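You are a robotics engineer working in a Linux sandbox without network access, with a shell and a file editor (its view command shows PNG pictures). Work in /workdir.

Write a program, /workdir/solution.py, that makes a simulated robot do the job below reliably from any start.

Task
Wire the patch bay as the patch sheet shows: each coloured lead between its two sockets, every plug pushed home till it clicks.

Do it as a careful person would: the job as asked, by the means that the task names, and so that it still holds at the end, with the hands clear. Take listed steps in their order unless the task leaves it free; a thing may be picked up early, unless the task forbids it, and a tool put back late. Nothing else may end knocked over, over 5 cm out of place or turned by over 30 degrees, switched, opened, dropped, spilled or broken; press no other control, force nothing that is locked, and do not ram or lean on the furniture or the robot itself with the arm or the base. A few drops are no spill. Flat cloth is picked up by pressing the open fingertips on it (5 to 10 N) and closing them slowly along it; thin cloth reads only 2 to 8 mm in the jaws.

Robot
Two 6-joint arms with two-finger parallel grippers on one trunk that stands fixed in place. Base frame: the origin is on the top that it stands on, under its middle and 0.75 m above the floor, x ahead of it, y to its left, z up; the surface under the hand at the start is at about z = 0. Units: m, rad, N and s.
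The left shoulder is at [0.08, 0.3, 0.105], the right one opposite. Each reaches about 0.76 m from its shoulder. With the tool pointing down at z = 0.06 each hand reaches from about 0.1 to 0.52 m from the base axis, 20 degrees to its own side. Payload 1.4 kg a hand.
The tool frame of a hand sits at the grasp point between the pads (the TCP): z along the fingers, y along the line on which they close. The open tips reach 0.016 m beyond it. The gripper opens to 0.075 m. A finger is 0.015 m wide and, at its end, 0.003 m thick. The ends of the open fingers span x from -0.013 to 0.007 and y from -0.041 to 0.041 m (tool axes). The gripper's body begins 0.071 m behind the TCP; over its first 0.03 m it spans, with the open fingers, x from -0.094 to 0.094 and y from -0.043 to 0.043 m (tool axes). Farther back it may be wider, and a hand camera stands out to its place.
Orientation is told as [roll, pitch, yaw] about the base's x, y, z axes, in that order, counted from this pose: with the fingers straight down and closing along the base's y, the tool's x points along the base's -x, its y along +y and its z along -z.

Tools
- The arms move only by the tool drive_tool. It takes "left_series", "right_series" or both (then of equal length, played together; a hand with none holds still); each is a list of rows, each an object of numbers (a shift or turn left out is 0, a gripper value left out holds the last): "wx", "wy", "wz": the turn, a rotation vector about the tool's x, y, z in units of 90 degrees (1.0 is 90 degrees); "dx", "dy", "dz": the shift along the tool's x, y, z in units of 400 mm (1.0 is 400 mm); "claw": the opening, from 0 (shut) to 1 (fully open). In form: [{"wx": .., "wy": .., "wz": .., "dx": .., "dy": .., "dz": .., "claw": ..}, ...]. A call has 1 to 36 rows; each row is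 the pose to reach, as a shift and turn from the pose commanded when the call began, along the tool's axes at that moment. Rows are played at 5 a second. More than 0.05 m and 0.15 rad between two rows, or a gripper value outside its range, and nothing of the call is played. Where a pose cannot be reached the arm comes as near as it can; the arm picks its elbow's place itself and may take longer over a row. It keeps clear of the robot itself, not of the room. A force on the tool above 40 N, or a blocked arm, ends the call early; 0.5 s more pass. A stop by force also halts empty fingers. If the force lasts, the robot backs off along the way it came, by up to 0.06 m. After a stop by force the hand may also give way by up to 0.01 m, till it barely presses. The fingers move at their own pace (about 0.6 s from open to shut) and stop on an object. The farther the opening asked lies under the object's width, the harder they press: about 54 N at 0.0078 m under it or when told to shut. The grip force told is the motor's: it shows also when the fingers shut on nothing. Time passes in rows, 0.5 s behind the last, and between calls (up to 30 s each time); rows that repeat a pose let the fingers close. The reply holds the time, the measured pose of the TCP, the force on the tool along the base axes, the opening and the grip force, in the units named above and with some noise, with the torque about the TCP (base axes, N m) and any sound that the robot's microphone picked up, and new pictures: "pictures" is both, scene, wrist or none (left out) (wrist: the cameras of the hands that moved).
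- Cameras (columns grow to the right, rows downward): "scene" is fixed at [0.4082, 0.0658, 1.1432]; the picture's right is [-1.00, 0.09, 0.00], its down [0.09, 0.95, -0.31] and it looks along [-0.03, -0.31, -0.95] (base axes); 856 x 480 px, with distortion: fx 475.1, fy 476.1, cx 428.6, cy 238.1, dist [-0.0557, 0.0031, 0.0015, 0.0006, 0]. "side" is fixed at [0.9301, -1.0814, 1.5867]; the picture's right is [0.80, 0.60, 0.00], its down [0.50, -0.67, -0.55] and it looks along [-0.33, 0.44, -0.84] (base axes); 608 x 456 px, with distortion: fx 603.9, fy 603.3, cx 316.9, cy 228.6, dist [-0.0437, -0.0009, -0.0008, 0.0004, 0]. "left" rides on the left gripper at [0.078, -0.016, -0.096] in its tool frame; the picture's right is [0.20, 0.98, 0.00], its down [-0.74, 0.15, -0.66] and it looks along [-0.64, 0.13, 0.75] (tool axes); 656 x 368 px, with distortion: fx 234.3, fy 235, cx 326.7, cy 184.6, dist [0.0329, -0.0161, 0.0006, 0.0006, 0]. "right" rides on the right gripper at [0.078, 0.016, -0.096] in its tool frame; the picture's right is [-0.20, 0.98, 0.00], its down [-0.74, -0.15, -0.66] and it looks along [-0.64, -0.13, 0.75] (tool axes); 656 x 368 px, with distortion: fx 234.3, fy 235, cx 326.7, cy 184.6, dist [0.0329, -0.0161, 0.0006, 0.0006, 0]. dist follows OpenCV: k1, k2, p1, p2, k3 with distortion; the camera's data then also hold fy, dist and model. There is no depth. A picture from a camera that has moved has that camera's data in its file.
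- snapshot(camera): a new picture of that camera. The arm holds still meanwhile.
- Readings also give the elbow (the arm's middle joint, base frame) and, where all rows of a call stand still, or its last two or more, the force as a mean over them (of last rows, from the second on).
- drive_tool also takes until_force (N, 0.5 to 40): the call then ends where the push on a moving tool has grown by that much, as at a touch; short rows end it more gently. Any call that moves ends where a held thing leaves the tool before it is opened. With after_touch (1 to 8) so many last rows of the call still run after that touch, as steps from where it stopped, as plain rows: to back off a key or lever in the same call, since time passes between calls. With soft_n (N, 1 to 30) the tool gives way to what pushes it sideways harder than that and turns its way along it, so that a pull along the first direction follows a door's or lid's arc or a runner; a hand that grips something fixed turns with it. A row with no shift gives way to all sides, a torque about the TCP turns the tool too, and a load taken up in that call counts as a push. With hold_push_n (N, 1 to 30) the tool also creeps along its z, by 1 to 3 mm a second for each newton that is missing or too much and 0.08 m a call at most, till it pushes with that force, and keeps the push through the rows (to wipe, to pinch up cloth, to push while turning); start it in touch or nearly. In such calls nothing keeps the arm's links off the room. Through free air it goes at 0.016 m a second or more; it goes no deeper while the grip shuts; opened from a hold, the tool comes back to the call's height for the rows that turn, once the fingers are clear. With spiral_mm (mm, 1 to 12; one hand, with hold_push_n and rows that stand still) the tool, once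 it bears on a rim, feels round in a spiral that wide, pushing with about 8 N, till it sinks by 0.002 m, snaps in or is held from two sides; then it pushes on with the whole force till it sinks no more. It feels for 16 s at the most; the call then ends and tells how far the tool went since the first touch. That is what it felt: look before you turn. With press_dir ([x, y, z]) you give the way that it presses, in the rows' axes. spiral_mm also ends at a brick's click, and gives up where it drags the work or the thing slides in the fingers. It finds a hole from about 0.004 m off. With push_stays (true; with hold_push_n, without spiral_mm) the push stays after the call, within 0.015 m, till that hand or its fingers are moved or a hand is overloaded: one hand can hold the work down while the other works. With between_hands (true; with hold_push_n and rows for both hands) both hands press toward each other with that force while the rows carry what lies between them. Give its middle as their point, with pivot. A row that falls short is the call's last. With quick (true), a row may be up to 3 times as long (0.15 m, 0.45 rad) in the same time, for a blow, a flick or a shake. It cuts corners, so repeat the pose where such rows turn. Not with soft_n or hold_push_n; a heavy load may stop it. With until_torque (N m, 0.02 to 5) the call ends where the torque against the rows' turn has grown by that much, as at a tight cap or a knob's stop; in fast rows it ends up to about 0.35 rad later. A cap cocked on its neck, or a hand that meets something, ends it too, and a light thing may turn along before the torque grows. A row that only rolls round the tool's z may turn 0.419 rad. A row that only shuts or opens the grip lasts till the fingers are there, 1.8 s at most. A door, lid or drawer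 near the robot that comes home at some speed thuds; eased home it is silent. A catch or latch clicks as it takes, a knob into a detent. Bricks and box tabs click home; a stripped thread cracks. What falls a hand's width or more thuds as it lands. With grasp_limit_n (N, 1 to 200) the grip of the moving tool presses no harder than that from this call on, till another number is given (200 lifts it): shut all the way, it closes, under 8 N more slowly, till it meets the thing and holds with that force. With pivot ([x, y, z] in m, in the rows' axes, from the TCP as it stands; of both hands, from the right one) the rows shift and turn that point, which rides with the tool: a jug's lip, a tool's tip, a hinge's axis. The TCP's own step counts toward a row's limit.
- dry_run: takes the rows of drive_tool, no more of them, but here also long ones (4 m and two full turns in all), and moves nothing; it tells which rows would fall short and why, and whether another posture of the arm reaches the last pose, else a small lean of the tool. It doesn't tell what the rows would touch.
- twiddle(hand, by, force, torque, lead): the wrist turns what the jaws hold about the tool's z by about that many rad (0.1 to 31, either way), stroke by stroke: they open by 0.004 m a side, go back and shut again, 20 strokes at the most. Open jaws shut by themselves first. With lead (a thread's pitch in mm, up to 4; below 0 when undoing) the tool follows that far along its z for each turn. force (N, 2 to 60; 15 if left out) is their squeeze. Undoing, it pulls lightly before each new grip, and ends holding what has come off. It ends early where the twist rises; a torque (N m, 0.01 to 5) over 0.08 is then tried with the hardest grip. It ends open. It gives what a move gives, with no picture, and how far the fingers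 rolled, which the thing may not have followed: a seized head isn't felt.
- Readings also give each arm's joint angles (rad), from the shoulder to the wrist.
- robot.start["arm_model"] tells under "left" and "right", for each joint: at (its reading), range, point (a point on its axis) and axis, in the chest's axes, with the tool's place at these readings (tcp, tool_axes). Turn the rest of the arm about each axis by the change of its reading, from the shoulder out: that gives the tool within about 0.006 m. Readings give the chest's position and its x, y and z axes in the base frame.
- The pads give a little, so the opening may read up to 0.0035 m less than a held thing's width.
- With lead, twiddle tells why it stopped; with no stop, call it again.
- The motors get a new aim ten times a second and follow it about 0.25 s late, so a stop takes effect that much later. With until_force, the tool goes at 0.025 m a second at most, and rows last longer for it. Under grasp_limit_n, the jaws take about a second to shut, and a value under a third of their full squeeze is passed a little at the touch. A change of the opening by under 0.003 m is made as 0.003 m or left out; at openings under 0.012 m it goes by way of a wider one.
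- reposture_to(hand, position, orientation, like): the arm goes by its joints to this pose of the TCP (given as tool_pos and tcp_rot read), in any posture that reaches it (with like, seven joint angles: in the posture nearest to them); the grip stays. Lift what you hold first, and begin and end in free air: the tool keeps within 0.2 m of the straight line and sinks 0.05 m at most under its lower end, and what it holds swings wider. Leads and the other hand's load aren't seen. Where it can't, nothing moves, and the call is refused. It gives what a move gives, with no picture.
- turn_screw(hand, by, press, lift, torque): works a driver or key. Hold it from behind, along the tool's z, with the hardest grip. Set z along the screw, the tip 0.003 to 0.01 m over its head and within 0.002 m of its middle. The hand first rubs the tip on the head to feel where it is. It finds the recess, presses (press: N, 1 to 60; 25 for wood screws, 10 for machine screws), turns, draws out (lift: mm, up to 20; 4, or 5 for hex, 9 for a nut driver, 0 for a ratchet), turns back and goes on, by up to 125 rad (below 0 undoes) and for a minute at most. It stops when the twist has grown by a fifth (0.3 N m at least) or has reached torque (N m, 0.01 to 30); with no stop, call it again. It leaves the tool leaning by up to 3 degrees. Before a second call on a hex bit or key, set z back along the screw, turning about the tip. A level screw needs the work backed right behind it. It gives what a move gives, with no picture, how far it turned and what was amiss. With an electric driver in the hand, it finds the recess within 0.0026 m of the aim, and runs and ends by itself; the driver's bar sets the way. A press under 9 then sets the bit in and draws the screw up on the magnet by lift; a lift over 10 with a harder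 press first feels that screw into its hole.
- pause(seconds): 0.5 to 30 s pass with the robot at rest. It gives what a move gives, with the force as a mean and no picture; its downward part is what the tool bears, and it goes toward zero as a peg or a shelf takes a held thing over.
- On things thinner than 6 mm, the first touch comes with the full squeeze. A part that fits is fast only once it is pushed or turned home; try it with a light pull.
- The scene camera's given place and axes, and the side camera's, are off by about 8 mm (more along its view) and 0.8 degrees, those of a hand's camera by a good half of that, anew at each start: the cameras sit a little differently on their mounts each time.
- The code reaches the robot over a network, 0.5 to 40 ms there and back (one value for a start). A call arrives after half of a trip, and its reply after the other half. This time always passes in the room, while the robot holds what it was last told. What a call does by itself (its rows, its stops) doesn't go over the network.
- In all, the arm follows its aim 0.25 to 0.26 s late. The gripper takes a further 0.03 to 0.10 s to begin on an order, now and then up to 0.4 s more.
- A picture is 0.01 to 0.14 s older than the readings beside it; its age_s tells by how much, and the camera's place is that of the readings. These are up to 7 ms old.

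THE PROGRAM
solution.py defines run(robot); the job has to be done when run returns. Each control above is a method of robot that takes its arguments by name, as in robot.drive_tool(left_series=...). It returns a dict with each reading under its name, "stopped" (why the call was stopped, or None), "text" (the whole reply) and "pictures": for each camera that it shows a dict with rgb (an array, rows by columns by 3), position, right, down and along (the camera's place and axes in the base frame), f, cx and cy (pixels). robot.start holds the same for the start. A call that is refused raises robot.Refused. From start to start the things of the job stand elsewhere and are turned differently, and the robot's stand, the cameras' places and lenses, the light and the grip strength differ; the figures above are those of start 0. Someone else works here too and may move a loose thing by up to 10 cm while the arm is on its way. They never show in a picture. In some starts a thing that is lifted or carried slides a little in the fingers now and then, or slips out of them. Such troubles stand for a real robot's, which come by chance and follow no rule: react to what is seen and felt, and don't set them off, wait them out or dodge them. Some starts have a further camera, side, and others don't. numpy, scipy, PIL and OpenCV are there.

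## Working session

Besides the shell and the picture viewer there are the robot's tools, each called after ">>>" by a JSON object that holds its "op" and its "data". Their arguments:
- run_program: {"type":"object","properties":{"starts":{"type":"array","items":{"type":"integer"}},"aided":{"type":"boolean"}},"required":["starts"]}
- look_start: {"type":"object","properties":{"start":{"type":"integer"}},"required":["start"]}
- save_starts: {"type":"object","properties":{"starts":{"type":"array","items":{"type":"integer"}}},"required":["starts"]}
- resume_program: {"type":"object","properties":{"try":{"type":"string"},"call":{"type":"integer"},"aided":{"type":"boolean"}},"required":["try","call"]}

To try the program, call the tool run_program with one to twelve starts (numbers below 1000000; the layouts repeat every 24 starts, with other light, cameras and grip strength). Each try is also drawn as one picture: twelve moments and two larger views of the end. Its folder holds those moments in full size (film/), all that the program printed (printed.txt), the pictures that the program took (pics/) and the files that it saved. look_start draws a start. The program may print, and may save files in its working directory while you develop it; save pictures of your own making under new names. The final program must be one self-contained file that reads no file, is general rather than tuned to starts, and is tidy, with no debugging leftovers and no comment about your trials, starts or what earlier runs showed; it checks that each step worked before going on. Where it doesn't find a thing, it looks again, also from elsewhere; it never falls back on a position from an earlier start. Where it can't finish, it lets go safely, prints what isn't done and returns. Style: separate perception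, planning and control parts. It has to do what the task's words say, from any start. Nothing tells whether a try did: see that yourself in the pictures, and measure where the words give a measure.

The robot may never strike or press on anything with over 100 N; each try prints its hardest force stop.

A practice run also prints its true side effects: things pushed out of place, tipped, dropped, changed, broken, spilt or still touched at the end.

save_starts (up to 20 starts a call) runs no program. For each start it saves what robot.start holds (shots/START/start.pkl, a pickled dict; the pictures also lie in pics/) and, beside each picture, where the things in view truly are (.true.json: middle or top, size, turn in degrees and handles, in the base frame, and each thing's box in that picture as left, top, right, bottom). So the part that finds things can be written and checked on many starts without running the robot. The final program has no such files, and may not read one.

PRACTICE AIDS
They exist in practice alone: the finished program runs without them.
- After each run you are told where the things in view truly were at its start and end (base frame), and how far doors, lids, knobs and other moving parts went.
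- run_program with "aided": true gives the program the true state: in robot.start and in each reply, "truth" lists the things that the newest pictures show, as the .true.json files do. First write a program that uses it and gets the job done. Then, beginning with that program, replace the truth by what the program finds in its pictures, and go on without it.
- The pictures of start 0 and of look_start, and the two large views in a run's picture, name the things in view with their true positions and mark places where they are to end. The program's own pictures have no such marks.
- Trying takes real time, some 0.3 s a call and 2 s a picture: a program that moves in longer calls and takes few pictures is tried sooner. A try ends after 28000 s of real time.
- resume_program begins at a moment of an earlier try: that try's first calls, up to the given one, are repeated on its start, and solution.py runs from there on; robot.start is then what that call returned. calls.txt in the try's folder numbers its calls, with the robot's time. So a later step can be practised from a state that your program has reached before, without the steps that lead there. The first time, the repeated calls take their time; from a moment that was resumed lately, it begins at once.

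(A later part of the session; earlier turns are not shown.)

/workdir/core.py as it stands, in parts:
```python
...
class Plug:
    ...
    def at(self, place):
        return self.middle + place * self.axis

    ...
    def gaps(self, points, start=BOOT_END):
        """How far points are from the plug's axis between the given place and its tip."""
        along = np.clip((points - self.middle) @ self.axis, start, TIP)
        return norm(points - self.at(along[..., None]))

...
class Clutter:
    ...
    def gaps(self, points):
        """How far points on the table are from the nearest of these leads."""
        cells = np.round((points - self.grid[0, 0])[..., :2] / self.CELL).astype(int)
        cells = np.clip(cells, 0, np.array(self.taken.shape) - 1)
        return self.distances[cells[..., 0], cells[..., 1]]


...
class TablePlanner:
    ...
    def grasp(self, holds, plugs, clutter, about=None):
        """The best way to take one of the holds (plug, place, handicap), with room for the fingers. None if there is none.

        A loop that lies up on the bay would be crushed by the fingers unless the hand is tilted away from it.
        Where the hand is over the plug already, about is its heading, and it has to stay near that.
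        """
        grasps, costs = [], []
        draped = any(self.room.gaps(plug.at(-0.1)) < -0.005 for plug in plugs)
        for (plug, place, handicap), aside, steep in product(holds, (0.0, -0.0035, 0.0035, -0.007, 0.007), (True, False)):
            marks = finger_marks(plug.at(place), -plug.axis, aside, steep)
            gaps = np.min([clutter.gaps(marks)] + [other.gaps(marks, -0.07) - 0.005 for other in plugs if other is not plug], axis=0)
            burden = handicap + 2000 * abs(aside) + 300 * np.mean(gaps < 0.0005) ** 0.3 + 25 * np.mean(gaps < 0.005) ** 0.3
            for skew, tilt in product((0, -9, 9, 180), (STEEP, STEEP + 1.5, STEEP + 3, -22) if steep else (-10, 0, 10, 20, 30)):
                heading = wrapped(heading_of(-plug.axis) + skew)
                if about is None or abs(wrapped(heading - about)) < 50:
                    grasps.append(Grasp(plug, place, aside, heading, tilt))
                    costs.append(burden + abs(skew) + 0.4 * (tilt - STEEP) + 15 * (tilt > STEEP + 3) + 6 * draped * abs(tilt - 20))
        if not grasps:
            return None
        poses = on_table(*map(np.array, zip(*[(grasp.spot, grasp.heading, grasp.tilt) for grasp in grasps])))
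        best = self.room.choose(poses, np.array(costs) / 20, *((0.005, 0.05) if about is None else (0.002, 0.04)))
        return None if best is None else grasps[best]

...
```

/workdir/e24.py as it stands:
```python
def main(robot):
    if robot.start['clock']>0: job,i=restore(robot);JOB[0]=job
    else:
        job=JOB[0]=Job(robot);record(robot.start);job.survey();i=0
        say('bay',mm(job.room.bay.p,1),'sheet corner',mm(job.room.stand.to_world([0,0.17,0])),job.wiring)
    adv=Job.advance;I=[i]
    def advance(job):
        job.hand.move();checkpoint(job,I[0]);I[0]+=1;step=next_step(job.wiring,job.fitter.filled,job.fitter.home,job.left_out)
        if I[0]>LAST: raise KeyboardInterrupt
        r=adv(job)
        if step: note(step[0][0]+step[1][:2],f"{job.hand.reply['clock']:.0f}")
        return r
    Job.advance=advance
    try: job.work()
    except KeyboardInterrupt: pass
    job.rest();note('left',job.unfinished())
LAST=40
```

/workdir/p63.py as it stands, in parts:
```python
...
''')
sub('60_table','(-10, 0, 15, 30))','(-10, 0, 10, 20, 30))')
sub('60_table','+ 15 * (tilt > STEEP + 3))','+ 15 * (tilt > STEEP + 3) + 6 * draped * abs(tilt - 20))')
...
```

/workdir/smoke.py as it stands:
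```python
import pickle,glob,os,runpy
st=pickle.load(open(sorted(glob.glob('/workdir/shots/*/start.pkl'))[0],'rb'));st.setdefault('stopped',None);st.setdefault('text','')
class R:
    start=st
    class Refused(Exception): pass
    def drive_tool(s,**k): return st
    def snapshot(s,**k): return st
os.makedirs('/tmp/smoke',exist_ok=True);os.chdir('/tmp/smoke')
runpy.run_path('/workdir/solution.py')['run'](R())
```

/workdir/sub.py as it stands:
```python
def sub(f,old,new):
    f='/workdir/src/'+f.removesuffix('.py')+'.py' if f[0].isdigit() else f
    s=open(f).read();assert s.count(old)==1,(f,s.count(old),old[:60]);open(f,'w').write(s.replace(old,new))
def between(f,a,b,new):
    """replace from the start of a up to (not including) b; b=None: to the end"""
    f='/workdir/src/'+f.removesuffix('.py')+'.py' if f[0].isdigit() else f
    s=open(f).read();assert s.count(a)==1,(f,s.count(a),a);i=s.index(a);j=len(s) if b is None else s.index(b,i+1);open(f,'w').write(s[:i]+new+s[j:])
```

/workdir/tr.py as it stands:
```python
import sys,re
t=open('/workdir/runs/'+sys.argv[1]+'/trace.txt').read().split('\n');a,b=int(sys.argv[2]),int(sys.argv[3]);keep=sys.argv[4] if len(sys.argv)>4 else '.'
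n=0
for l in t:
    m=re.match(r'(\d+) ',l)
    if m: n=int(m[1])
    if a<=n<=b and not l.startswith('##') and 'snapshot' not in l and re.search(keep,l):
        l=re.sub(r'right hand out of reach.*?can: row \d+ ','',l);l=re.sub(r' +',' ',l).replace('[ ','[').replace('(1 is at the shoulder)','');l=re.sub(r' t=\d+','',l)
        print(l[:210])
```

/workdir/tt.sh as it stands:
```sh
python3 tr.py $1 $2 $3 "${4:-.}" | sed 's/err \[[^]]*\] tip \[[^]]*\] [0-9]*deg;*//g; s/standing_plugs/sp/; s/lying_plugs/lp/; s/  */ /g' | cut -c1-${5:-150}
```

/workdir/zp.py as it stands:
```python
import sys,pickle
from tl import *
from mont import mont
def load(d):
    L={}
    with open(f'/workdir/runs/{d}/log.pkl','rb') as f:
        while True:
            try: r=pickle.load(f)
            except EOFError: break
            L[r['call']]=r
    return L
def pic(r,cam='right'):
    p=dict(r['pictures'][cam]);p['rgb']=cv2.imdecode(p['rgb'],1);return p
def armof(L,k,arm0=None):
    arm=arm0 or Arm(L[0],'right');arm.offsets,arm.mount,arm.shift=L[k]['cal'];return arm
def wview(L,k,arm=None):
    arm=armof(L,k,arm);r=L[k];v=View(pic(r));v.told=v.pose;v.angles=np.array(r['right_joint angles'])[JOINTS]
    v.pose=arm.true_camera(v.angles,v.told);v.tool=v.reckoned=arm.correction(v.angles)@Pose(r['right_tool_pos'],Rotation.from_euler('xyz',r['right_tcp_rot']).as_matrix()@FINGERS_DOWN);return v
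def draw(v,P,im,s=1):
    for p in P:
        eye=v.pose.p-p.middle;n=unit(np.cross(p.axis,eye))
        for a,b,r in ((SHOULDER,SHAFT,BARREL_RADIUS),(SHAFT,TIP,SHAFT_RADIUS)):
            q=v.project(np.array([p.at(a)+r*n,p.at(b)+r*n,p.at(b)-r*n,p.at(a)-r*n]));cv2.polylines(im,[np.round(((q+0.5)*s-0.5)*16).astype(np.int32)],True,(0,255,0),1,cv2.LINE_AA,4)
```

```bash
cd /workdir; sh tt.sh 059_start4807 203 237 "" 150 | grep -v "^ sp " | head -70; wc -l src/*.py
```

```text
204 p=[262 -221 227] -21/33/1 e=[3 -0 -3] w=24.3 
CHECKPOINT 3 call 204
 lp white [172 -216 7]/90 0.84 [183 -169 7]/90 0.70 T:[166 -208 7]/90 [174 -163 7]/90
 lp white [171 -214 7]/90 0.88 [175 -165 7]/90 0.85 T:[166 -208 7]/90 [174 -163 7]/90
206 take.find_lead p=[207 -185 106] 14/1/0 e=[0 1 0] w=74.9 
207 take.find_lead p=[207 -185 105] 14/1/0 e=[0 1 0] w=74.9 
 lp white [173 -164 7]/90 1.06 [165 -211 7]/90 0.89 T:[166 -208 7]/90 [174 -163 7]/90
 < find_lead ((P([172.8 -164.3 7.2] [-1. 0.04 0. ] 1.06), P([165.2 -211.4 7.2] [-0.99 0.12 0. ] 0.89)), )
 grasp G([180 -213 7] -0.015 0.0 -7/20)
208 take.pinch p=[181 -213 67] -8/21/1 e=[0 0 -1] w=29.0 
209 take.pinch p=[183 -212 28] -7/21/1 e=[3 1 -1] w=29.0 
 lp white [169 -212 7]/90 0.92 [225 -224 7]/90 0.49 T:[167 -209 8]/93 [174 -163 8]/92
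 grasp G([184 -214 7] -0.015 0.0 -8/20)
210 take.pinch p=[184 -211 10] -8/21/1 e=[3 4 5] w=29.0 
211 take.pinch p=[184 -211 10] -8/21/1 e=[3 4 5] w=12.5 
 < pinch P([10.2 -0.0 6.4] [0.94 0. -0.35] 0.00)
212 stand_up.drag p=[179 -140 11] 30/21/-0 e=[-0 -1 2] w=12.5 
 < drag True
213 stand_up.swivel p=[182 -140 11] 30/21/-1 e=[2 -1 2] w=17.4 
214 stand_up.swivel p=[182 -138 10] 29/-33/-0 e=[3 2 0] w=17.4 
 lp white [168 -143 7]/90 1.00 T:[167 -139 26]/117 [164 -71 10]/97
215 stand_up.swivel p=[183 -138 9] 29/-33/-0 e=[3 2 4] w=17.4 
216 stand_up.swivel p=[182 -138 9] 29/-33/0 e=[2 2 4] w=12.5 
 < swivel P([8.0 0.0 19.9] [0.83 0. 0.55] 0.00)
217 take.stand_up p=[176 -165 80] 0/56/-1 e=[0 -1 -3] w=12.5 
 held th=57 [12.5 -1.9 22.2] 1.01 tip [175.1 -168.0 22.1] lean 1.5 n 0 fix [0.0 0.0 0.0] T:[160 -162 60]/24 [162 -118 20]/60
 held th=83 [22.0 0.3 8.5] 1.16 tip [142.0 -164.8 25.6] lean 26.0 n 0 fix [0.0 0.0 0.0] T:[160 -162 60]/24 [162 -118 20]/60
218 take.stand_up p=[183 -144 19] 29/-34/-1 e=[1 -5 8] w=12.5 
219 stand_up.swivel p=[182 -143 18] 29/-34/-1 e=[-0 -5 7] w=18.6 
220 stand_up.swivel p=[176 -149 38] 30/-33/0 e=[4 0 -4] w=18.6 
221 stand_up.swivel p=[175 -149 38] 30/-33/0 e=[3 1 -4] w=7.0 
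222 stand_up.swivel p=[173 -149 21] 30/-34/0 e=[1 0 8] w=7.0 
223 stand_up.swivel p=[174 -149 18] 30/-36/-0 e=[-3 -3 8] w=17.9 
 lp white [162 -154 7]/90 0.93 [172 -131 7]/90 0.70 T:[162 -152 16]/105 [159 -131 7]/90
224 stand_up.swivel p=[174 -150 18] 30/-36/-0 e=[-5 -2 13] w=17.9 
225 stand_up.swivel p=[174 -151 17] 30/-36/0 e=[-5 -3 12] w=12.2 
 < swivel P([5.8 0.0 19.3] [0.81 0. 0.59] 0.00)
226 take.stand_up p=[171 -176 76] -10/54/-0 e=[1 -0 -4] w=12.0 
 held th=56 [11.1 1.1 23.0] 0.96 tip [169.3 -174.1 19.2] lean 2.9 n 0 fix [0.0 0.0 0.0] T:[175 -173 58]/13 [154 -113 8]/82
 held th=75 [11.3 1.3 22.7] 0.94 tip [157.4 -170.6 21.9] lean 21.3 n 0 fix [0.0 0.0 0.0] T:[175 -173 58]/13 [154 -113 8]/82
 < stand_up P([11.1 1.1 23.0] [0.83 0. 0.55] 0.96)
227 take.hoist p=[158 -184 380] 45/59/0 e=[-8 -6 -11] w=12.0 
 hanging 1 T:[152 -172 360]/11 [126 -136 244]/36 [107 56 92]
 < hoist 1
 < take (P([11.1 1.1 23.0] [0.83 0. 0.55] 0.96), 1)
228 set_in.land p=[271 -254 274] -24/57/0 e=[-1 2 -3] w=12.0 
229 set_in.land p=[265 -249 128] -44/45/0 e=[-1 0 -4] w=12.0 
 < find_standing None
230 set_in.land p=[269 -268 111] -45/56/1 e=[-1 2 -3] w=12.0 
 held th=57 [10.8 1.0 23.6] 1.08 tip [269.8 -265.8 56.1] lean 0.3 n 2 fix [-1.0 2.6 2.1] T:[271 -267 94]/12 [286 -203 53]/82
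 < find_standing None
231 set_in.land p=[266 -234 273] -25/56/1 e=[-1 -1 -4] w=12.0 
232 set_in.land p=[259 -227 128] -44/44/0 e=[-0 -0 -3] w=12.0 
 < find_standing None
233 set_in.land p=[269 -267 111] -45/56/1 e=[0 3 -3] w=12.0 
 held th=57 [10.6 1.1 23.6] 1.08 tip [270.1 -263.9 56.3] lean 0.7 n 2 fix [-1.1 2.6 2.0] T:[271 -265 94]/12 [286 -177 53]/82
 < find_standing None
234 set_in.land p=[249 -245 273] -25/56/5 e=[2 2 -5] w=12.0 
235 set_in.land p=[237 -239 128] -44/45/-0 e=[0 -1 -3] w=12.0 
 < find_standing P([292.7 -258.9 47.1] [0.5 0.86 -0.12] 0.89)
236 set_in.land p=[269 -267 111] -45/56/1 e=[0 3 -3] w=12.0 
 held th=58 [10.9 0.8 23.6] 1.08 tip [269.7 -264.0 56.0] lean 1.1 n 2 fix [-0.8 2.6 2.3] T:[271 -265 93]/12 [258 -206 53]/81
 < find_standing None
237 set_in.land p=[277 -258 272] -24/56/-0 e=[-0 -2 -5] w=12.0 
   168 src/10_geometry.py
   104 src/20_bay.py
   298 src/30_plugs.py
    35 src/32_clutter.py
    76 src/35_sheet.py
   140 src/50_arm.py
   122 src/55_room.py
   186 src/60_table.py
   171 src/65_wiring.py
   123 src/70_hand.py
   157 src/75_scout.py
   182 src/80_picker.py
   262 src/85_fitter.py
   200 src/90_job.py
  2224 total
```

```bash
cd /workdir; cat pv.py | head -40; python3 pv.py 059_start4807:227,229,230,256; grep -h "hanging" runs/053_*/trace.txt | head -20
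```

```text
# pv.py run:call,call,... [run:call,...]  -> v/a.png, wrist pictures turned upright and brightened
from zp import *
ims=[];lab=[];crop='full' not in sys.argv
for a in sys.argv[1:]:
    if ':' not in a: continue
    d,ks=a.split(':');L=load(d)
    for k in map(int,ks.split(',')):
        while "right" not in L.get(k,{}).get("pictures",{}): k-=1
        r=L[k];cam='right' if 'right' in r['pictures'] else list(r['pictures'])[0]
        im=pic(r,cam)['rgb'][...,::-1]
        if cam=='right':
            im=im[::-1,::-1]
            if crop: im=im[40:,150:550]
        ims.append((255*(im/255.)**0.6).astype(np.uint8));lab.append(f'{d[9:]}:{k}')
cv2.imwrite('v/a.png',mont(ims,min(len(ims),4 if crop else 2),1,lab))
     hanging 1  T:[260 36 368]/2 [216 78 268]/8 [87 67 89]
     hanging 1  T:[206 -493 369]/2 [246 -491 314]/16 [47 31 69]
     hanging 1  T:[312 117 368]/6 [282 153 276]/13 [95 55 58]
     hanging -1  T:[317 -35 293]/16 [272 -18 371]/1 [60 -26 89]
     hanging 1  T:[253 -622 369]/1 [291 -588 279]/11 [82 42 77]
     hanging 1  T:[284 130 369]/3 [230 137 271]/9 [96 59 70]
     hanging 1  T:[299 -568 371]/1 [315 -532 285]/14 [83 34 67]
     hanging 1  T:[278 120 368]/2 [240 158 277]/10 [89 61 67]
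     hanging -1  T:[281 -88 259]/11 [244 -52 367]/1 [90 -40 96]
     hanging 1  T:[300 -668 370]/1 [344 -632 280]/8 [80 47 79]
     hanging 1  T:[271 -27 369]/2 [239 15 273]/10 [86 60 79]
     hanging 1  T:[319 -564 370]/2 [339 -520 280]/12 [83 42 71]
     hanging 1  T:[211 119 368]/2 [175 164 273]/11 [78 58 101]
     hanging 1  T:[294 -148 369]/4 [268 -90 252]/0 [94 65 103]
     hanging 1  T:[311 -615 371]/2 [355 -581 278]/10 [78 43 86]
     hanging -1  T:[304 111 282]/9 [251 109 370]/4 [70 -40 87]
     hanging 1  T:[218 -529 368]/1 [266 -515 277]/12 [79 44 85]
     hanging 1  T:[271 185 371]/9 [223 220 256]/5 [127 66 39]
     hanging 1  T:[338 -70 372]/0 [346 -23 276]/13 [85 48 77]
     hanging 1  T:[270 -686 368]/5 [288 -650 281]/14 [89 33 62]
```

View /workdir/v/a.png

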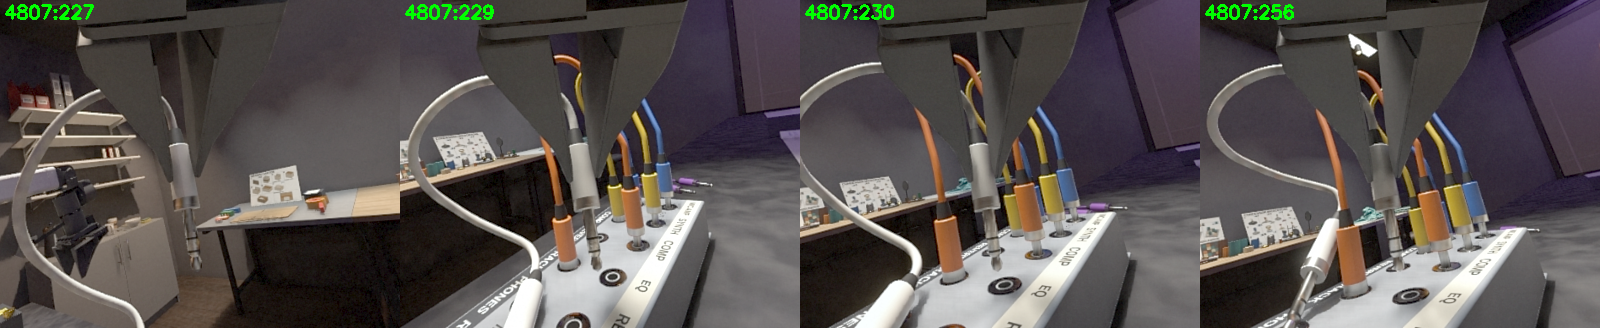

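```bash
cd /workdir; cat > p64.py <<'EOF'
from sub import *
sub('60_table','''        A loop that lies up on the bay would be crushed by the fingers unless the hand is tilted away from it.
''','')
sub('60_table','''        draped = any(self.room.gaps(plug.at(-0.1)) < -0.005 for plug in plugs)
''','')
sub('60_table','(-10, 0, 10, 20, 30)','(-10, 0, 15, 30)')
sub('60_table',' + 6 * draped * abs(tilt - 20))',')')
EOF
python3 p64.py; cat build.py; cat src/90_job.py
```

```text
import glob,sys
src=''.join(open(f).read() for f in sorted(glob.glob('/workdir/src/[0-9]*.py')))
open('/workdir/core.py','w').write(src.rstrip()+'\n')
if len(sys.argv)>1:
    open('/workdir/solution.py','w').write((src+''.join(open('/workdir/'+f).read()+'\n' for f in sys.argv[1:] if f!='final')).rstrip()+'\n')
import ast,builtins
t=ast.parse(open('/workdir/solution.py').read());defs=set(dir(builtins))
for n in ast.walk(t):
    if isinstance(n,ast.Name) and not isinstance(n.ctx,ast.Load): defs.add(n.id)
    elif isinstance(n,(ast.FunctionDef,ast.ClassDef)): defs.add(n.name)
    elif isinstance(n,ast.arg): defs.add(n.arg)
    elif isinstance(n,ast.alias): defs.add((n.asname or n.name).split('.')[0])
    elif isinstance(n,ast.ExceptHandler) and n.name: defs.add(n.name)
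print('undefined:',sorted({n.id for n in ast.walk(t) if isinstance(n,ast.Name) and n.id not in defs}))
# =============================================================================
# The job
# =============================================================================

class Job:
    """Surveys the scene, plans the wiring and carries it out step by step."""

    MOST_SETBACKS = 5

    def __init__(self, robot):
        self.robot = robot
        self.hand = Hand(robot, "right")
        self.scout = Scout(robot, self.hand)
        self.setbacks, self.left_out = Counter(), set()

    def survey(self):
        hand, scout = self.hand, self.scout
        idle = Hand(self.robot, "left")
        idle.move(Pose(idle.pose.p + [-0.05, 0.11, 0.09], attitude(0, 10)))
        hand.move(Pose([max(hand.pose.p[0], 0.31), hand.pose.p[1], 0.14], attitude(0, 5)))
        bay = scout.calibrate(scout.find_bay())
        stand, self.wiring = scout.read_sheet(bay)
        self.room = Room(bay, stand, hand.arm)
        self.picker = Picker(hand, self.room, scout)
        self.fitter = Fitter(hand, self.room)

    def advance(self):
        """Try the next step. Tells whether there is any use in going on."""
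        step = next_step(self.wiring, self.fitter.filled, self.fitter.home, self.left_out)
        if step is None:
            return False
        verb, colour, sockets = step
        try:
            getattr(self, verb)(colour, *sockets)
        except (Trouble, self.robot.Refused) as trouble:
            print(f"Setback: {trouble}")
            self.let_go()
            self.setbacks[colour] += 1
            if self.setbacks[colour] >= self.MOST_SETBACKS:
                self.left_out.add(colour)
                return colour not in self.fitter.filled.values()
        return True

    def let_go(self):
        """Open the fingers and rise."""
        self.let_go_at = self.hand.pose.to_world(PAD)
        self.hand.move(claw=WIDE, rest=1, grasp_limit_n=200)
        if self.room.gaps(self.let_go_at) < 0.06 and BAY_HEIGHT < self.let_go_at[2]:
            self.fitter.back_off()
            self.fitter.leave()
        else:
            self.picker.let_go()

    def heading_at(self, place):
        taken = [number for number in self.fitter.filled if norm((self.room.holes[number] - place)[:2]) > 0.01]
        return best_heading(self.room, place, taken)

    def come_behind(self, place):
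        heading = self.heading_at(place)
        above = place * [1, 1, 0] - 0.036 * ahead(heading) + 0.22 * UP
        travel(self.hand, self.room, stance_near(self.room, PAD, above, heading, 40.0), claw=WIDE)
        return heading

    def bring(self, colour, near, far):
        """Take a lead from the table and set both its plugs into sockets."""
        held, side = self.picker.take(colour)
        anchor, beside = (near, near + ROW + 1)[::side]
        held, anchored = self.set_in(colour, held, side, anchor, beside)
        if not anchored:
            self.picker.lay_down(colour, held, side)
            raise Trouble(f"the {colour} lead would not stand on the bay")
        self.finish(colour, held, far if side == 1 and upright_tilt(held) < 56 else beside)

    def set_in(self, colour, held, side, anchor, beside):
        """Seat the held plug with its partner standing by, and take that. After a failure the lead hangs again.

        Gives the plug that is then in the jaws, and whether it worked.
        """
        hand, fitter, hole = self.hand, self.fitter, self.room.holes[anchor]
        heading = self.heading_at(hole)
        for _ in range(2):
            held, free = fitter.land(colour, held, anchor, beside, heading, side)
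            if plug := free and within_lean(free, 27) and fitter.seat(colour, held, anchor, heading):
                if (free := fitter.step_back(colour, free, hole)) and (taken := self.take_free(colour, free, anchor, heading)):
                    return taken, True
                held = self.unplug(colour, anchor, plug, heading)
            hand.move(*hoisting(hand, self.room, held), step=0.035, calm=True)
        return held, False

    def retrieve(self, colour, anchor):
        """Seat the free plug of a lead that has one end in a socket. Failing that, take the lead out and lay it down."""
        holes, fitter = self.room.holes, self.fitter
        spot = holes[anchor] + STANDING_APART * unit((self.let_go_at - holes[anchor]) * [1, 1, 0])
        heading = self.come_behind(spot)
        if held := self.take_free(colour, Plug.through(spot, TIP, -UP), anchor, heading):
            goals = [number for number in fitter.empty() if number // ROW != anchor // ROW]
            return self.finish(colour, held, min(goals, key=lambda number: norm(holes[number] - self.hand.pose.to_world(held.tip))))
        fitter.leave()
        held = self.unplug(colour, anchor, loose_in(holes[anchor]), self.come_behind(holes[anchor]))
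        self.picker.lay_down(colour, held, self.picker.hoist(colour, held, 1, []))

    def shift(self, colour, start, goal):
        """Move a plug from one socket to another in its row."""
        hole = self.room.holes[start]
        held = self.unplug(colour, start, loose_in(hole), self.come_behind(hole))
        self.finish(colour, held, goal, way_round(self.room, start, goal, self.fitter.filled))

    def press(self, colour, number):
        """Push home a plug that sits in its socket."""
        fitter, hole = self.fitter, self.room.holes[number]
        pressed = fitter.press(colour, number, loose_in(hole), self.come_behind(hole))
        fitter.leave()
        if not pressed:
            raise Trouble(f"one of the {colour} plugs would not go home")

    def take_free(self, colour, plug, anchor, heading):
        """Take and lift the plug that stands on the bay beside its seated partner. Gives it in the tool's frame, or None."""
        fitter, hole = self.fitter, self.room.holes[anchor]
        heading = facing_heading(self.room, plug, hole, heading) or heading
        for again, claw in enumerate((0.54, 0.78)):
            held = fitter.take_upright(plug, heading, lambda view: fitter.find_free(view, colour, plug.tip, hole), claw, again)
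            if held is not None:
                fitter.draw_out(colour, held)
                return held
        return None

    def unplug(self, colour, number, plug, heading):
        """Take a plug out of its socket. Gives it in the tool's frame."""
        fitter, hole = self.fitter, self.room.holes[number]
        for again in range(2):
            held = fitter.take_upright(plug, heading, lambda view: seated_plug([view], colour, hole), WIDE, again)
            if held is not None:
                fitter.draw_out(colour, held)
                del fitter.filled[number]
                fitter.home.discard(number)
                return held
        raise Trouble(f"the {colour} plug could not be taken out of its socket")

    def finish(self, colour, held, number, way=()):
        """Carry the held plug along the way to a socket, and press it home if it is to stay there."""
        fitter, way = self.fitter, [*way, self.room.holes[number] + 0.015 * UP]
        heading = self.heading_at(way[-1])
        self.hand.move(*(fitter.upright(held, place, self.heading_at(place)) for place in way), step=0.015, angle_step=0.1)
        plug = fitter.seat(colour, held, number, heading)
        if plug is None:
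            raise Trouble(f"the {colour} plug would not go into its socket")
        fitter.withdraw(number)
        if due_for_pressing(self.wiring, fitter.filled, number):
            fitter.press(colour, number, plug, heading)
        fitter.leave()

    def inspect(self):
        """Look over the bay from the robot's side, and note which plugs are plainly home and which are plainly not."""
        hand, fitter, views = self.hand, self.fitter, []
        for pose in lookouts(self.room):
            travel(hand, self.room, pose, claw=1)
            views.append(fitter.look(rest=0))
        for number, colour in fitter.filled.items():
            plug = max((seated_plug([view], colour, self.room.holes[number]) for view in views), key=lambda plug: plug.score)
            proud = plug.at(SHAFT)[2] - BAY_HEIGHT
            if plug.score > 0.8 and proud < 0.004:
                fitter.home.add(number)
            elif plug.score < 0.55 or plug.score > 0.8 and proud > 0.008:
                fitter.home.discard(number)

    def unfinished(self):
        """The colours whose plugs aren't both home in their sockets."""
        fitter = self.fitter
        return [colour for colour, sockets in self.wiring.items()
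                if not all(fitter.filled.get(number) == colour and number in fitter.home for number in sockets)]

    def work(self):
        """Wire the bay and look it over; go on once more where that shows something left to do."""
        for _ in range(2):
            while self.advance():
                pass
            self.inspect()
            if not self.unfinished():
                break

    def rest(self):
        """Take the hand well away from the bay and the sheet."""
        travel(self.hand, self.room, Pose(self.room.bay.p * [1, 1, 0] + [0.06, 0.27, 0.22], attitude(0, 10)), claw=1)


def run(robot):
    job = Job(robot)
    try:
        job.survey()
    except (Trouble, robot.Refused) as trouble:
        print(f"Not done: nothing is wired, because {trouble}.")
        return
    try:
        job.work()
    except (Trouble, robot.Refused) as trouble:
        print(f"Stopped: {trouble}.")
        job.let_go()
    job.rest()
    left = job.unfinished()
    print(f"Not done: the leads that aren't home are {', '.join(left)}." if left else "Done: every plug is home in its socket.")
```

```bash
cd /workdir; cat src/85_fitter.py
```

```text
# =============================================================================
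# Control: plugs and sockets
# =============================================================================

# Where the tip of a lead's free plug hangs from the held one (ahead, aside), and how far from it that plug stands upright.
HANGING_APART, STANDING_APART = np.array([0.005, 0.045]), 0.057
PRESS_TILT = 15.0


class Fitter:
    """Sets held plugs into sockets, takes upright ones, and presses them home."""

    # How far cables may keep the hand off its aim: while it sets a plug in, and while it reaches for one.
    MOST_DRAG, MOST_BRUSH = 0.032, 0.014
    LANDINGS = 8

    def __init__(self, hand, room):
        self.hand, self.room = hand, room
        self.filled = {}
        self.home = set()
        self.full_width, self.boot_hold = 0.0, BOOT + 0.0015

    def look(self, *goals, **options):
        """A picture whose pose is corrected by the empty sockets in it."""
        view = self.hand.look(*goals, **options)
        view.sockets, _ = fix_view(view, self.room.bay, self.empty())
        return view

    def empty(self):
        return [number for number in range(len(SOCKETS)) if number not in self.filled]

    def check_held(self, colour):
        if not holds_barrel(self.hand):
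            raise Trouble(f"the {colour} plug slipped from the fingers")

    def upright(self, held, place, heading):
        return tool_at(held.tip, place, heading, upright_tilt(held))

    def land(self, colour, held, number, beside, heading, side):
        """Lower the lead so that its free plug drops into the socket beside, and bring the held one just over its own socket.

        After a miss the lead is lifted and set down anew. Gives the held plug as it sits now, and the free plug or None.
        """
        hand, (hole, spot) = self.hand, self.room.holes[[number, beside]]
        axes = ahead(heading + np.array([0, 90 * side]))
        place = spot - HANGING_APART @ axes
        top, *descent = descending(self.room, held, place, heading)
        way, descent = [top], [pose.shifted(-place) for pose in descent]
        guesses = cycle(np.array([(-0.02, 0.012), (-0.012, -0.028), (0.032, 0.016)]) @ axes)
        for attempt in range(self.LANDINGS):
            hand.move(*way, descent[0].shifted(place), step=0.025, calm=True, rest=1)
            self.check_held(colour)
            self.full_width = hand.width
            view = self.look(*(pose.shifted(place) for pose in descent[1:]), step=0.02, angle_step=0.08, calm=True)
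            free = self.find_standing(view, colour, spot, 0.035, place, 0.93)
            last = attempt == self.LANDINGS - 1
            if last or not free or will_stand(free, spot, hole, attempt):
                view = self.look(self.upright(held, place + 0.02 * UP, heading), self.upright(held, hole + 0.012 * UP, heading), step=0.012)
                self.check_held(colour)
                held, free = held_plug([view], colour, held, 0.004), self.find_standing(view, colour, spot, 0.035, hole, 0.93)
                if last or free and will_stand(free, spot, hole, attempt):
                    return held, free
            way = [descent[1].shifted(place)]
            place = within_play(self.room, place + (landing_shift(free, spot) if free else next(guesses)), hole)

    def find_standing(self, view, colour, spot, reach, shun, least):
        """The plug that rests on the bay or in a socket round the spot, other than that over shun, if it scores enough."""
        plugs = []
        for reach, most_lean, enough in ((reach, 30, 1.1), (0.06, 65, least)):
            plugs += [plug for plug in standing_plugs(view, colour, spot, reach, self.room.holes[self.empty()], most_lean)
                      if norm((plug.middle - shun)[:2]) > 0.018]
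            best = max(plugs, key=lambda plug: plug.score, default=None)
            if best and best.score > enough - 0.07 * (enough < 1 and norm((best.tip - spot)[:2]) < 0.005):
                return best
        return None

    def find_free(self, view, colour, near, hole):
        """The plug that stands near a point, beside its partner in the hole, if it is upright enough to be taken."""
        plug = self.find_standing(view, colour, near, 0.02, hole, 0.88)
        return plug if plug and within_lean(plug, 36) else None

    def step_back(self, colour, free, hole):
        """Back off from the plug just seated in the hole. Gives its partner as it stands now, or None if that has fallen."""
        views = self.hand.seen, self.look(self.behind(self.hand.aim, 0.028), step=0.02)
        return self.find_free(views[1], colour, free.tip, hole) or self.find_free(views[0], colour, free.tip, hole)

    def seat(self, colour, held, number, heading):
        """Set the held plug into the socket, as far as its first catch, and let go. Gives it as it sits, or None."""
        hand, hole = self.hand, self.room.holes[number]
        axes, misses, drift = ahead(heading + np.array([0, 90])), [], np.zeros(2)
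        for _ in range(14):
            held, tip = self.align(colour, held, hole + (likeliest_hole(misses) - drift) @ axes, heading)
            height = tip[2] - hole[2]
            if hand.held_back(self.MOST_DRAG) or abs(height) > 0.014:
                break
            top, start = hand.aim, hand.pose.to_world(held.tip)
            depth = self.push_in(held, height, heading)
            if depth > 0.006:
                gripped = holds_barrel(hand)
                hand.move(hand.pose, step=0.02)
                plug = seated_plug([self.look(claw=NARROW)], colour, hole)
                if not gripped and plug.score < 0.7:
                    raise Trouble(f"the {colour} plug slipped from the fingers")
                self.filled[number] = colour
                return plug
            self.check_held(colour)
            slide = axes @ (hand.pose.to_world(held.tip) - start)
            misses.append(axes @ (tip - hole) + slide)
            drift += 0.5 * (slide - drift)
            hand.move(top.shifted(0.005 * UP), step=0.01)
        return None

    def push_in(self, held, height, heading):
        """Lower the held plug with a growing push, rocking it where it binds. Gives how deep it went."""
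        hand = self.hand
        top, start, sunk = hand.aim, hand.pose.to_world(held.tip)[2], 0.003
        mouth = held.at(TIP - 0.005)
        for force, rocks in ((1.5, 0), (2.0, 0), (4.0, 0), (6.0, 0), (6.0, 4), (7.0, 7)):
            goal = top.shifted(-(sunk + 0.005) * UP)
            leans = np.radians(rocks) * np.array([[1, 0], [-1, 0], [0, 0.5], [0, -0.5], [0, 0]] if rocks else [[0, 0]])
            goals = [Pose.placing(mouth, goal.to_world(mouth), turn(lean @ [ahead(heading + 90), ahead(heading)]) @ goal.R) for lean in leans]
            hand.move(*(hand.arm.braced(goal, held.tip, -force * UP) for goal in goals), step=0.007, angle_step=0.05, rest=1)
            sunk = start - hand.pose.to_world(held.tip)[2]
            depth = sunk - height - 0.0005 * force
            if depth > 0.0155 or force > 1.5 and depth < 0.003:
                break
        return depth

    def align(self, colour, held, target, heading):
        """Bring the held plug's tip just over the target. Gives the plug, and where its tip is."""
        hand, views = self.hand, []
        goal = self.upright(held, target + 0.008 * UP, heading)
        for attempt in range(7):
            views.append(self.look(goal, step=0.008))
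            self.check_held(colour)
            held = held_plug(views[-3:], colour, held, 0.003 if attempt else 0.004)
            plug = held.moved(views[-1].tool)
            error = target + 0.004 * UP - plug.tip
            aligned = norm(error[:2]) < 0.0008 + 0.0002 * attempt and abs(error[2]) < 0.005 and plug.lean < 2.5 + attempt
            if aligned or hand.held_back(self.MOST_DRAG):
                break
            righting = np.cross(plug.axis, -UP) * (plug.lean > 1.5)
            goal = Pose.placing(held.tip, hand.aim.to_world(held.tip) + error, turn(righting) @ hand.aim.R)
        return held, plug.tip

    def take_upright(self, plug, heading, find, claw, again):
        """Take a plug that stands about as given; find(view) tells how it does. Gives it in the tool's frame, or None.

        When it is tried again, the camera looks from higher up and the fingers go in farther.
        """
        hand = self.hand
        for _ in range(3):
            way = square_way(hand.aim, self.behind(grasp_pose(plug, heading), 0.032 + 0.01 * again, 15 * again), heading)
            view = self.look(*way[1:], step=0.02, claw=claw)
            if hand.held_back(self.MOST_BRUSH):
                hand.move(*way[-2::-1], step=0.02)
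                return None
            before, plug = plug, find(view)
            if plug is None:
                return None
            if norm(plug.at(-0.017) - before.at(-0.017)) < 0.012:
                break
        goal = grasp_pose(plug, heading).shifted(hand.pose.p - view.tool.p + 0.004 * again * ahead(heading))
        hand.move(goal, step=0.012, rest=1)
        if not hand.held_back(self.MOST_BRUSH):
            if norm(goal.p - hand.pose.p) > 0.004:
                hand.move(hand.aim.shifted(goal.p - hand.pose.p), step=0.01, rest=1)
            guess = plug.moved(hand.pose.shifted(view.tool.p - view.reckoned.p).inverse())
            hand.move(claw=0, rest=2)
            if 0.008 < hand.width < self.full_width - 0.0005:
                hand.move(claw=SLACK, rest=1)
                hand.move(hand.aim.shifted(0.005 * ahead(heading)), rest=1)
                hand.move(claw=0, rest=2)
            if holds_barrel(hand):
                return Plug(guess.middle * [1, 0, 1], guess.axis * [1, 0, 1])
            hand.move(claw=claw, rest=1)
        hand.move(way[-1], step=0.02)
        return None

    def behind(self, pose, distance, nod=0):
        """The pose drawn back and a little up, with the camera raised by nod degrees, or more where it is too near the robot."""
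        heading, _ = stance_of(pose)
        place = pose.to_world(PAD) - distance * ahead(heading) + 0.008 * UP
        poses = Pose.placing(PAD, place, turn(np.radians(np.arange(nod, 45, 3))[:, None] * ahead(heading + 90)) @ pose.R)
        gaps = np.minimum(self.room.clearance(poses), 0.004)
        return poses[int(gaps.argmax())]

    def back_off(self):
        self.hand.move(self.behind(self.hand.aim, 0.028), step=0.02)

    def withdraw(self, number):
        """Get clear of the plug in a socket, and rise behind it.

        The front corner of a finger may have passed through a loop of cable, so it is first lowered and drawn back.
        """
        hand = self.hand
        heading, tilt = stance_of(hand.aim)
        stations = ((np.interp(tilt, [15, 50], [-0.03, 0.004]), 0.178, min(tilt, 26)), (0.03, 0.178, 26), (0.03, 0.27, 33))
        hand.move(*(stance_near(self.room, CORNER, self.room.holes[number] * [1, 1, 0] - back * ahead(heading) + height * UP, heading, slant)
                    for back, height, slant in stations), step=0.025)

    def draw_out(self, colour, held):
        """Lift the held plug till its tip is clear of the bay's top."""
        hand, start = self.hand, self.hand.pose
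        goal = start.shifted((BAY_HEIGHT + 0.014 - start.to_world(held.tip)[2]) * UP)
        for force in (0.0, 6.0, 12.0):
            hand.move(hand.arm.braced(goal, held.tip, force * UP), step=0.012)
            self.check_held(colour)
            if hand.pose.to_world(held.tip)[2] > BAY_HEIGHT + 0.003:
                return
        raise Trouble(f"the {colour} plug would not come out")

    def press(self, colour, number, plug, heading):
        """Push the plug in a socket home, coming from above and going back there. Tells whether it clicked."""
        hand, hole = self.hand, self.room.holes[number]
        hand.move(tool_at(FINGERTIP, hole * [1, 1, 0] + 0.14 * UP, heading, PRESS_TILT), step=0.025, claw=AJAR)
        for _ in range(2):
            if number not in self.home and self.take_boot(colour, hole, plug, heading):
                self.bear_down(number)
        self.withdraw(number)
        return number in self.home

    def bear_down(self, number):
        """Push on the shoulder of the plug whose boot is in the fingers, harder and harder till it clicks."""
        hand = self.hand
        top, hand.heard = hand.pose, ""
        for force in (6, 14, 19, 24):
            sunk = top.p[2] - hand.pose.p[2]
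            hand.move(hand.arm.braced(top.shifted(-(sunk + 0.004) * UP), FINGERTIP, -force * UP), step=0.012, rest=1)
            if "snap" in hand.heard:
                self.home.add(number)
                break
        hand.move(hand.pose, step=0.02)
        hand.move(claw=NARROW, rest=1, grasp_limit_n=200)

    def take_boot(self, colour, hole, plug, heading):
        """Close the fingertips lightly on the boot of a plug in a socket, and stand it straight."""
        hand = self.hand
        view = self.look(tool_at(FINGERTIP, plug.at(self.boot_hold), heading, PRESS_TILT), step=0.015, claw=NARROW)
        for _ in range(3):
            seen = seated_plug([view], colour, hole)
            plug = seen if seen.score > 0.6 else plug
            for _ in range(2):
                error = plug.at(self.boot_hold) - view.tool.to_world(FINGERTIP)
                if norm(error) > 0.0016 and norm(hand.aim.p - hand.pose.p) < 0.018:
                    view = self.look(hand.aim.shifted(error))
            hand.move(claw=0, rest=2, grasp_limit_n=6)
            if 0.0055 < hand.width < 0.0108:
                if plug.lean > 2.5:
                    hand.move(hand.aim.shifted((hole - plug.at(BOOT)) * [1, 1, 0]), rest=1)
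                return True
            self.boot_hold = np.clip(self.boot_hold + (-0.0025 if hand.width > 0.008 else 0.0025), BOOT_END, SHOULDER)
            view = self.look(claw=NARROW, grasp_limit_n=200)
        return False

    def leave(self):
        """Rise till the fingertips are above the loops."""
        heading, _ = stance_of(self.hand.aim)
        place = self.hand.aim.to_world(PAD) * [1, 1, 0] - 0.01 * ahead(heading) + 0.23 * UP
        self.hand.move(stance_near(self.room, PAD, place, heading, 30.0), step=0.03)
```

```bash
cd /workdir; python3 build.py dev.py e24.py; timeout 500 python3 smoke.py | tail -2; python3 build.py final; cp -r src src_060; wc -l solution.py; python3 -m pyflakes solution.py 2>&1 | head; grep -n -i -E "start [0-9]|trial|debug|open\(|layout|earlier|truth" solution.py | head
```

```text
undefined: []
TROUBLE 11 the sockets could not be made out
cpu 2
undefined: []
2222 solution.py
python3.13: No module named pyflakes
```

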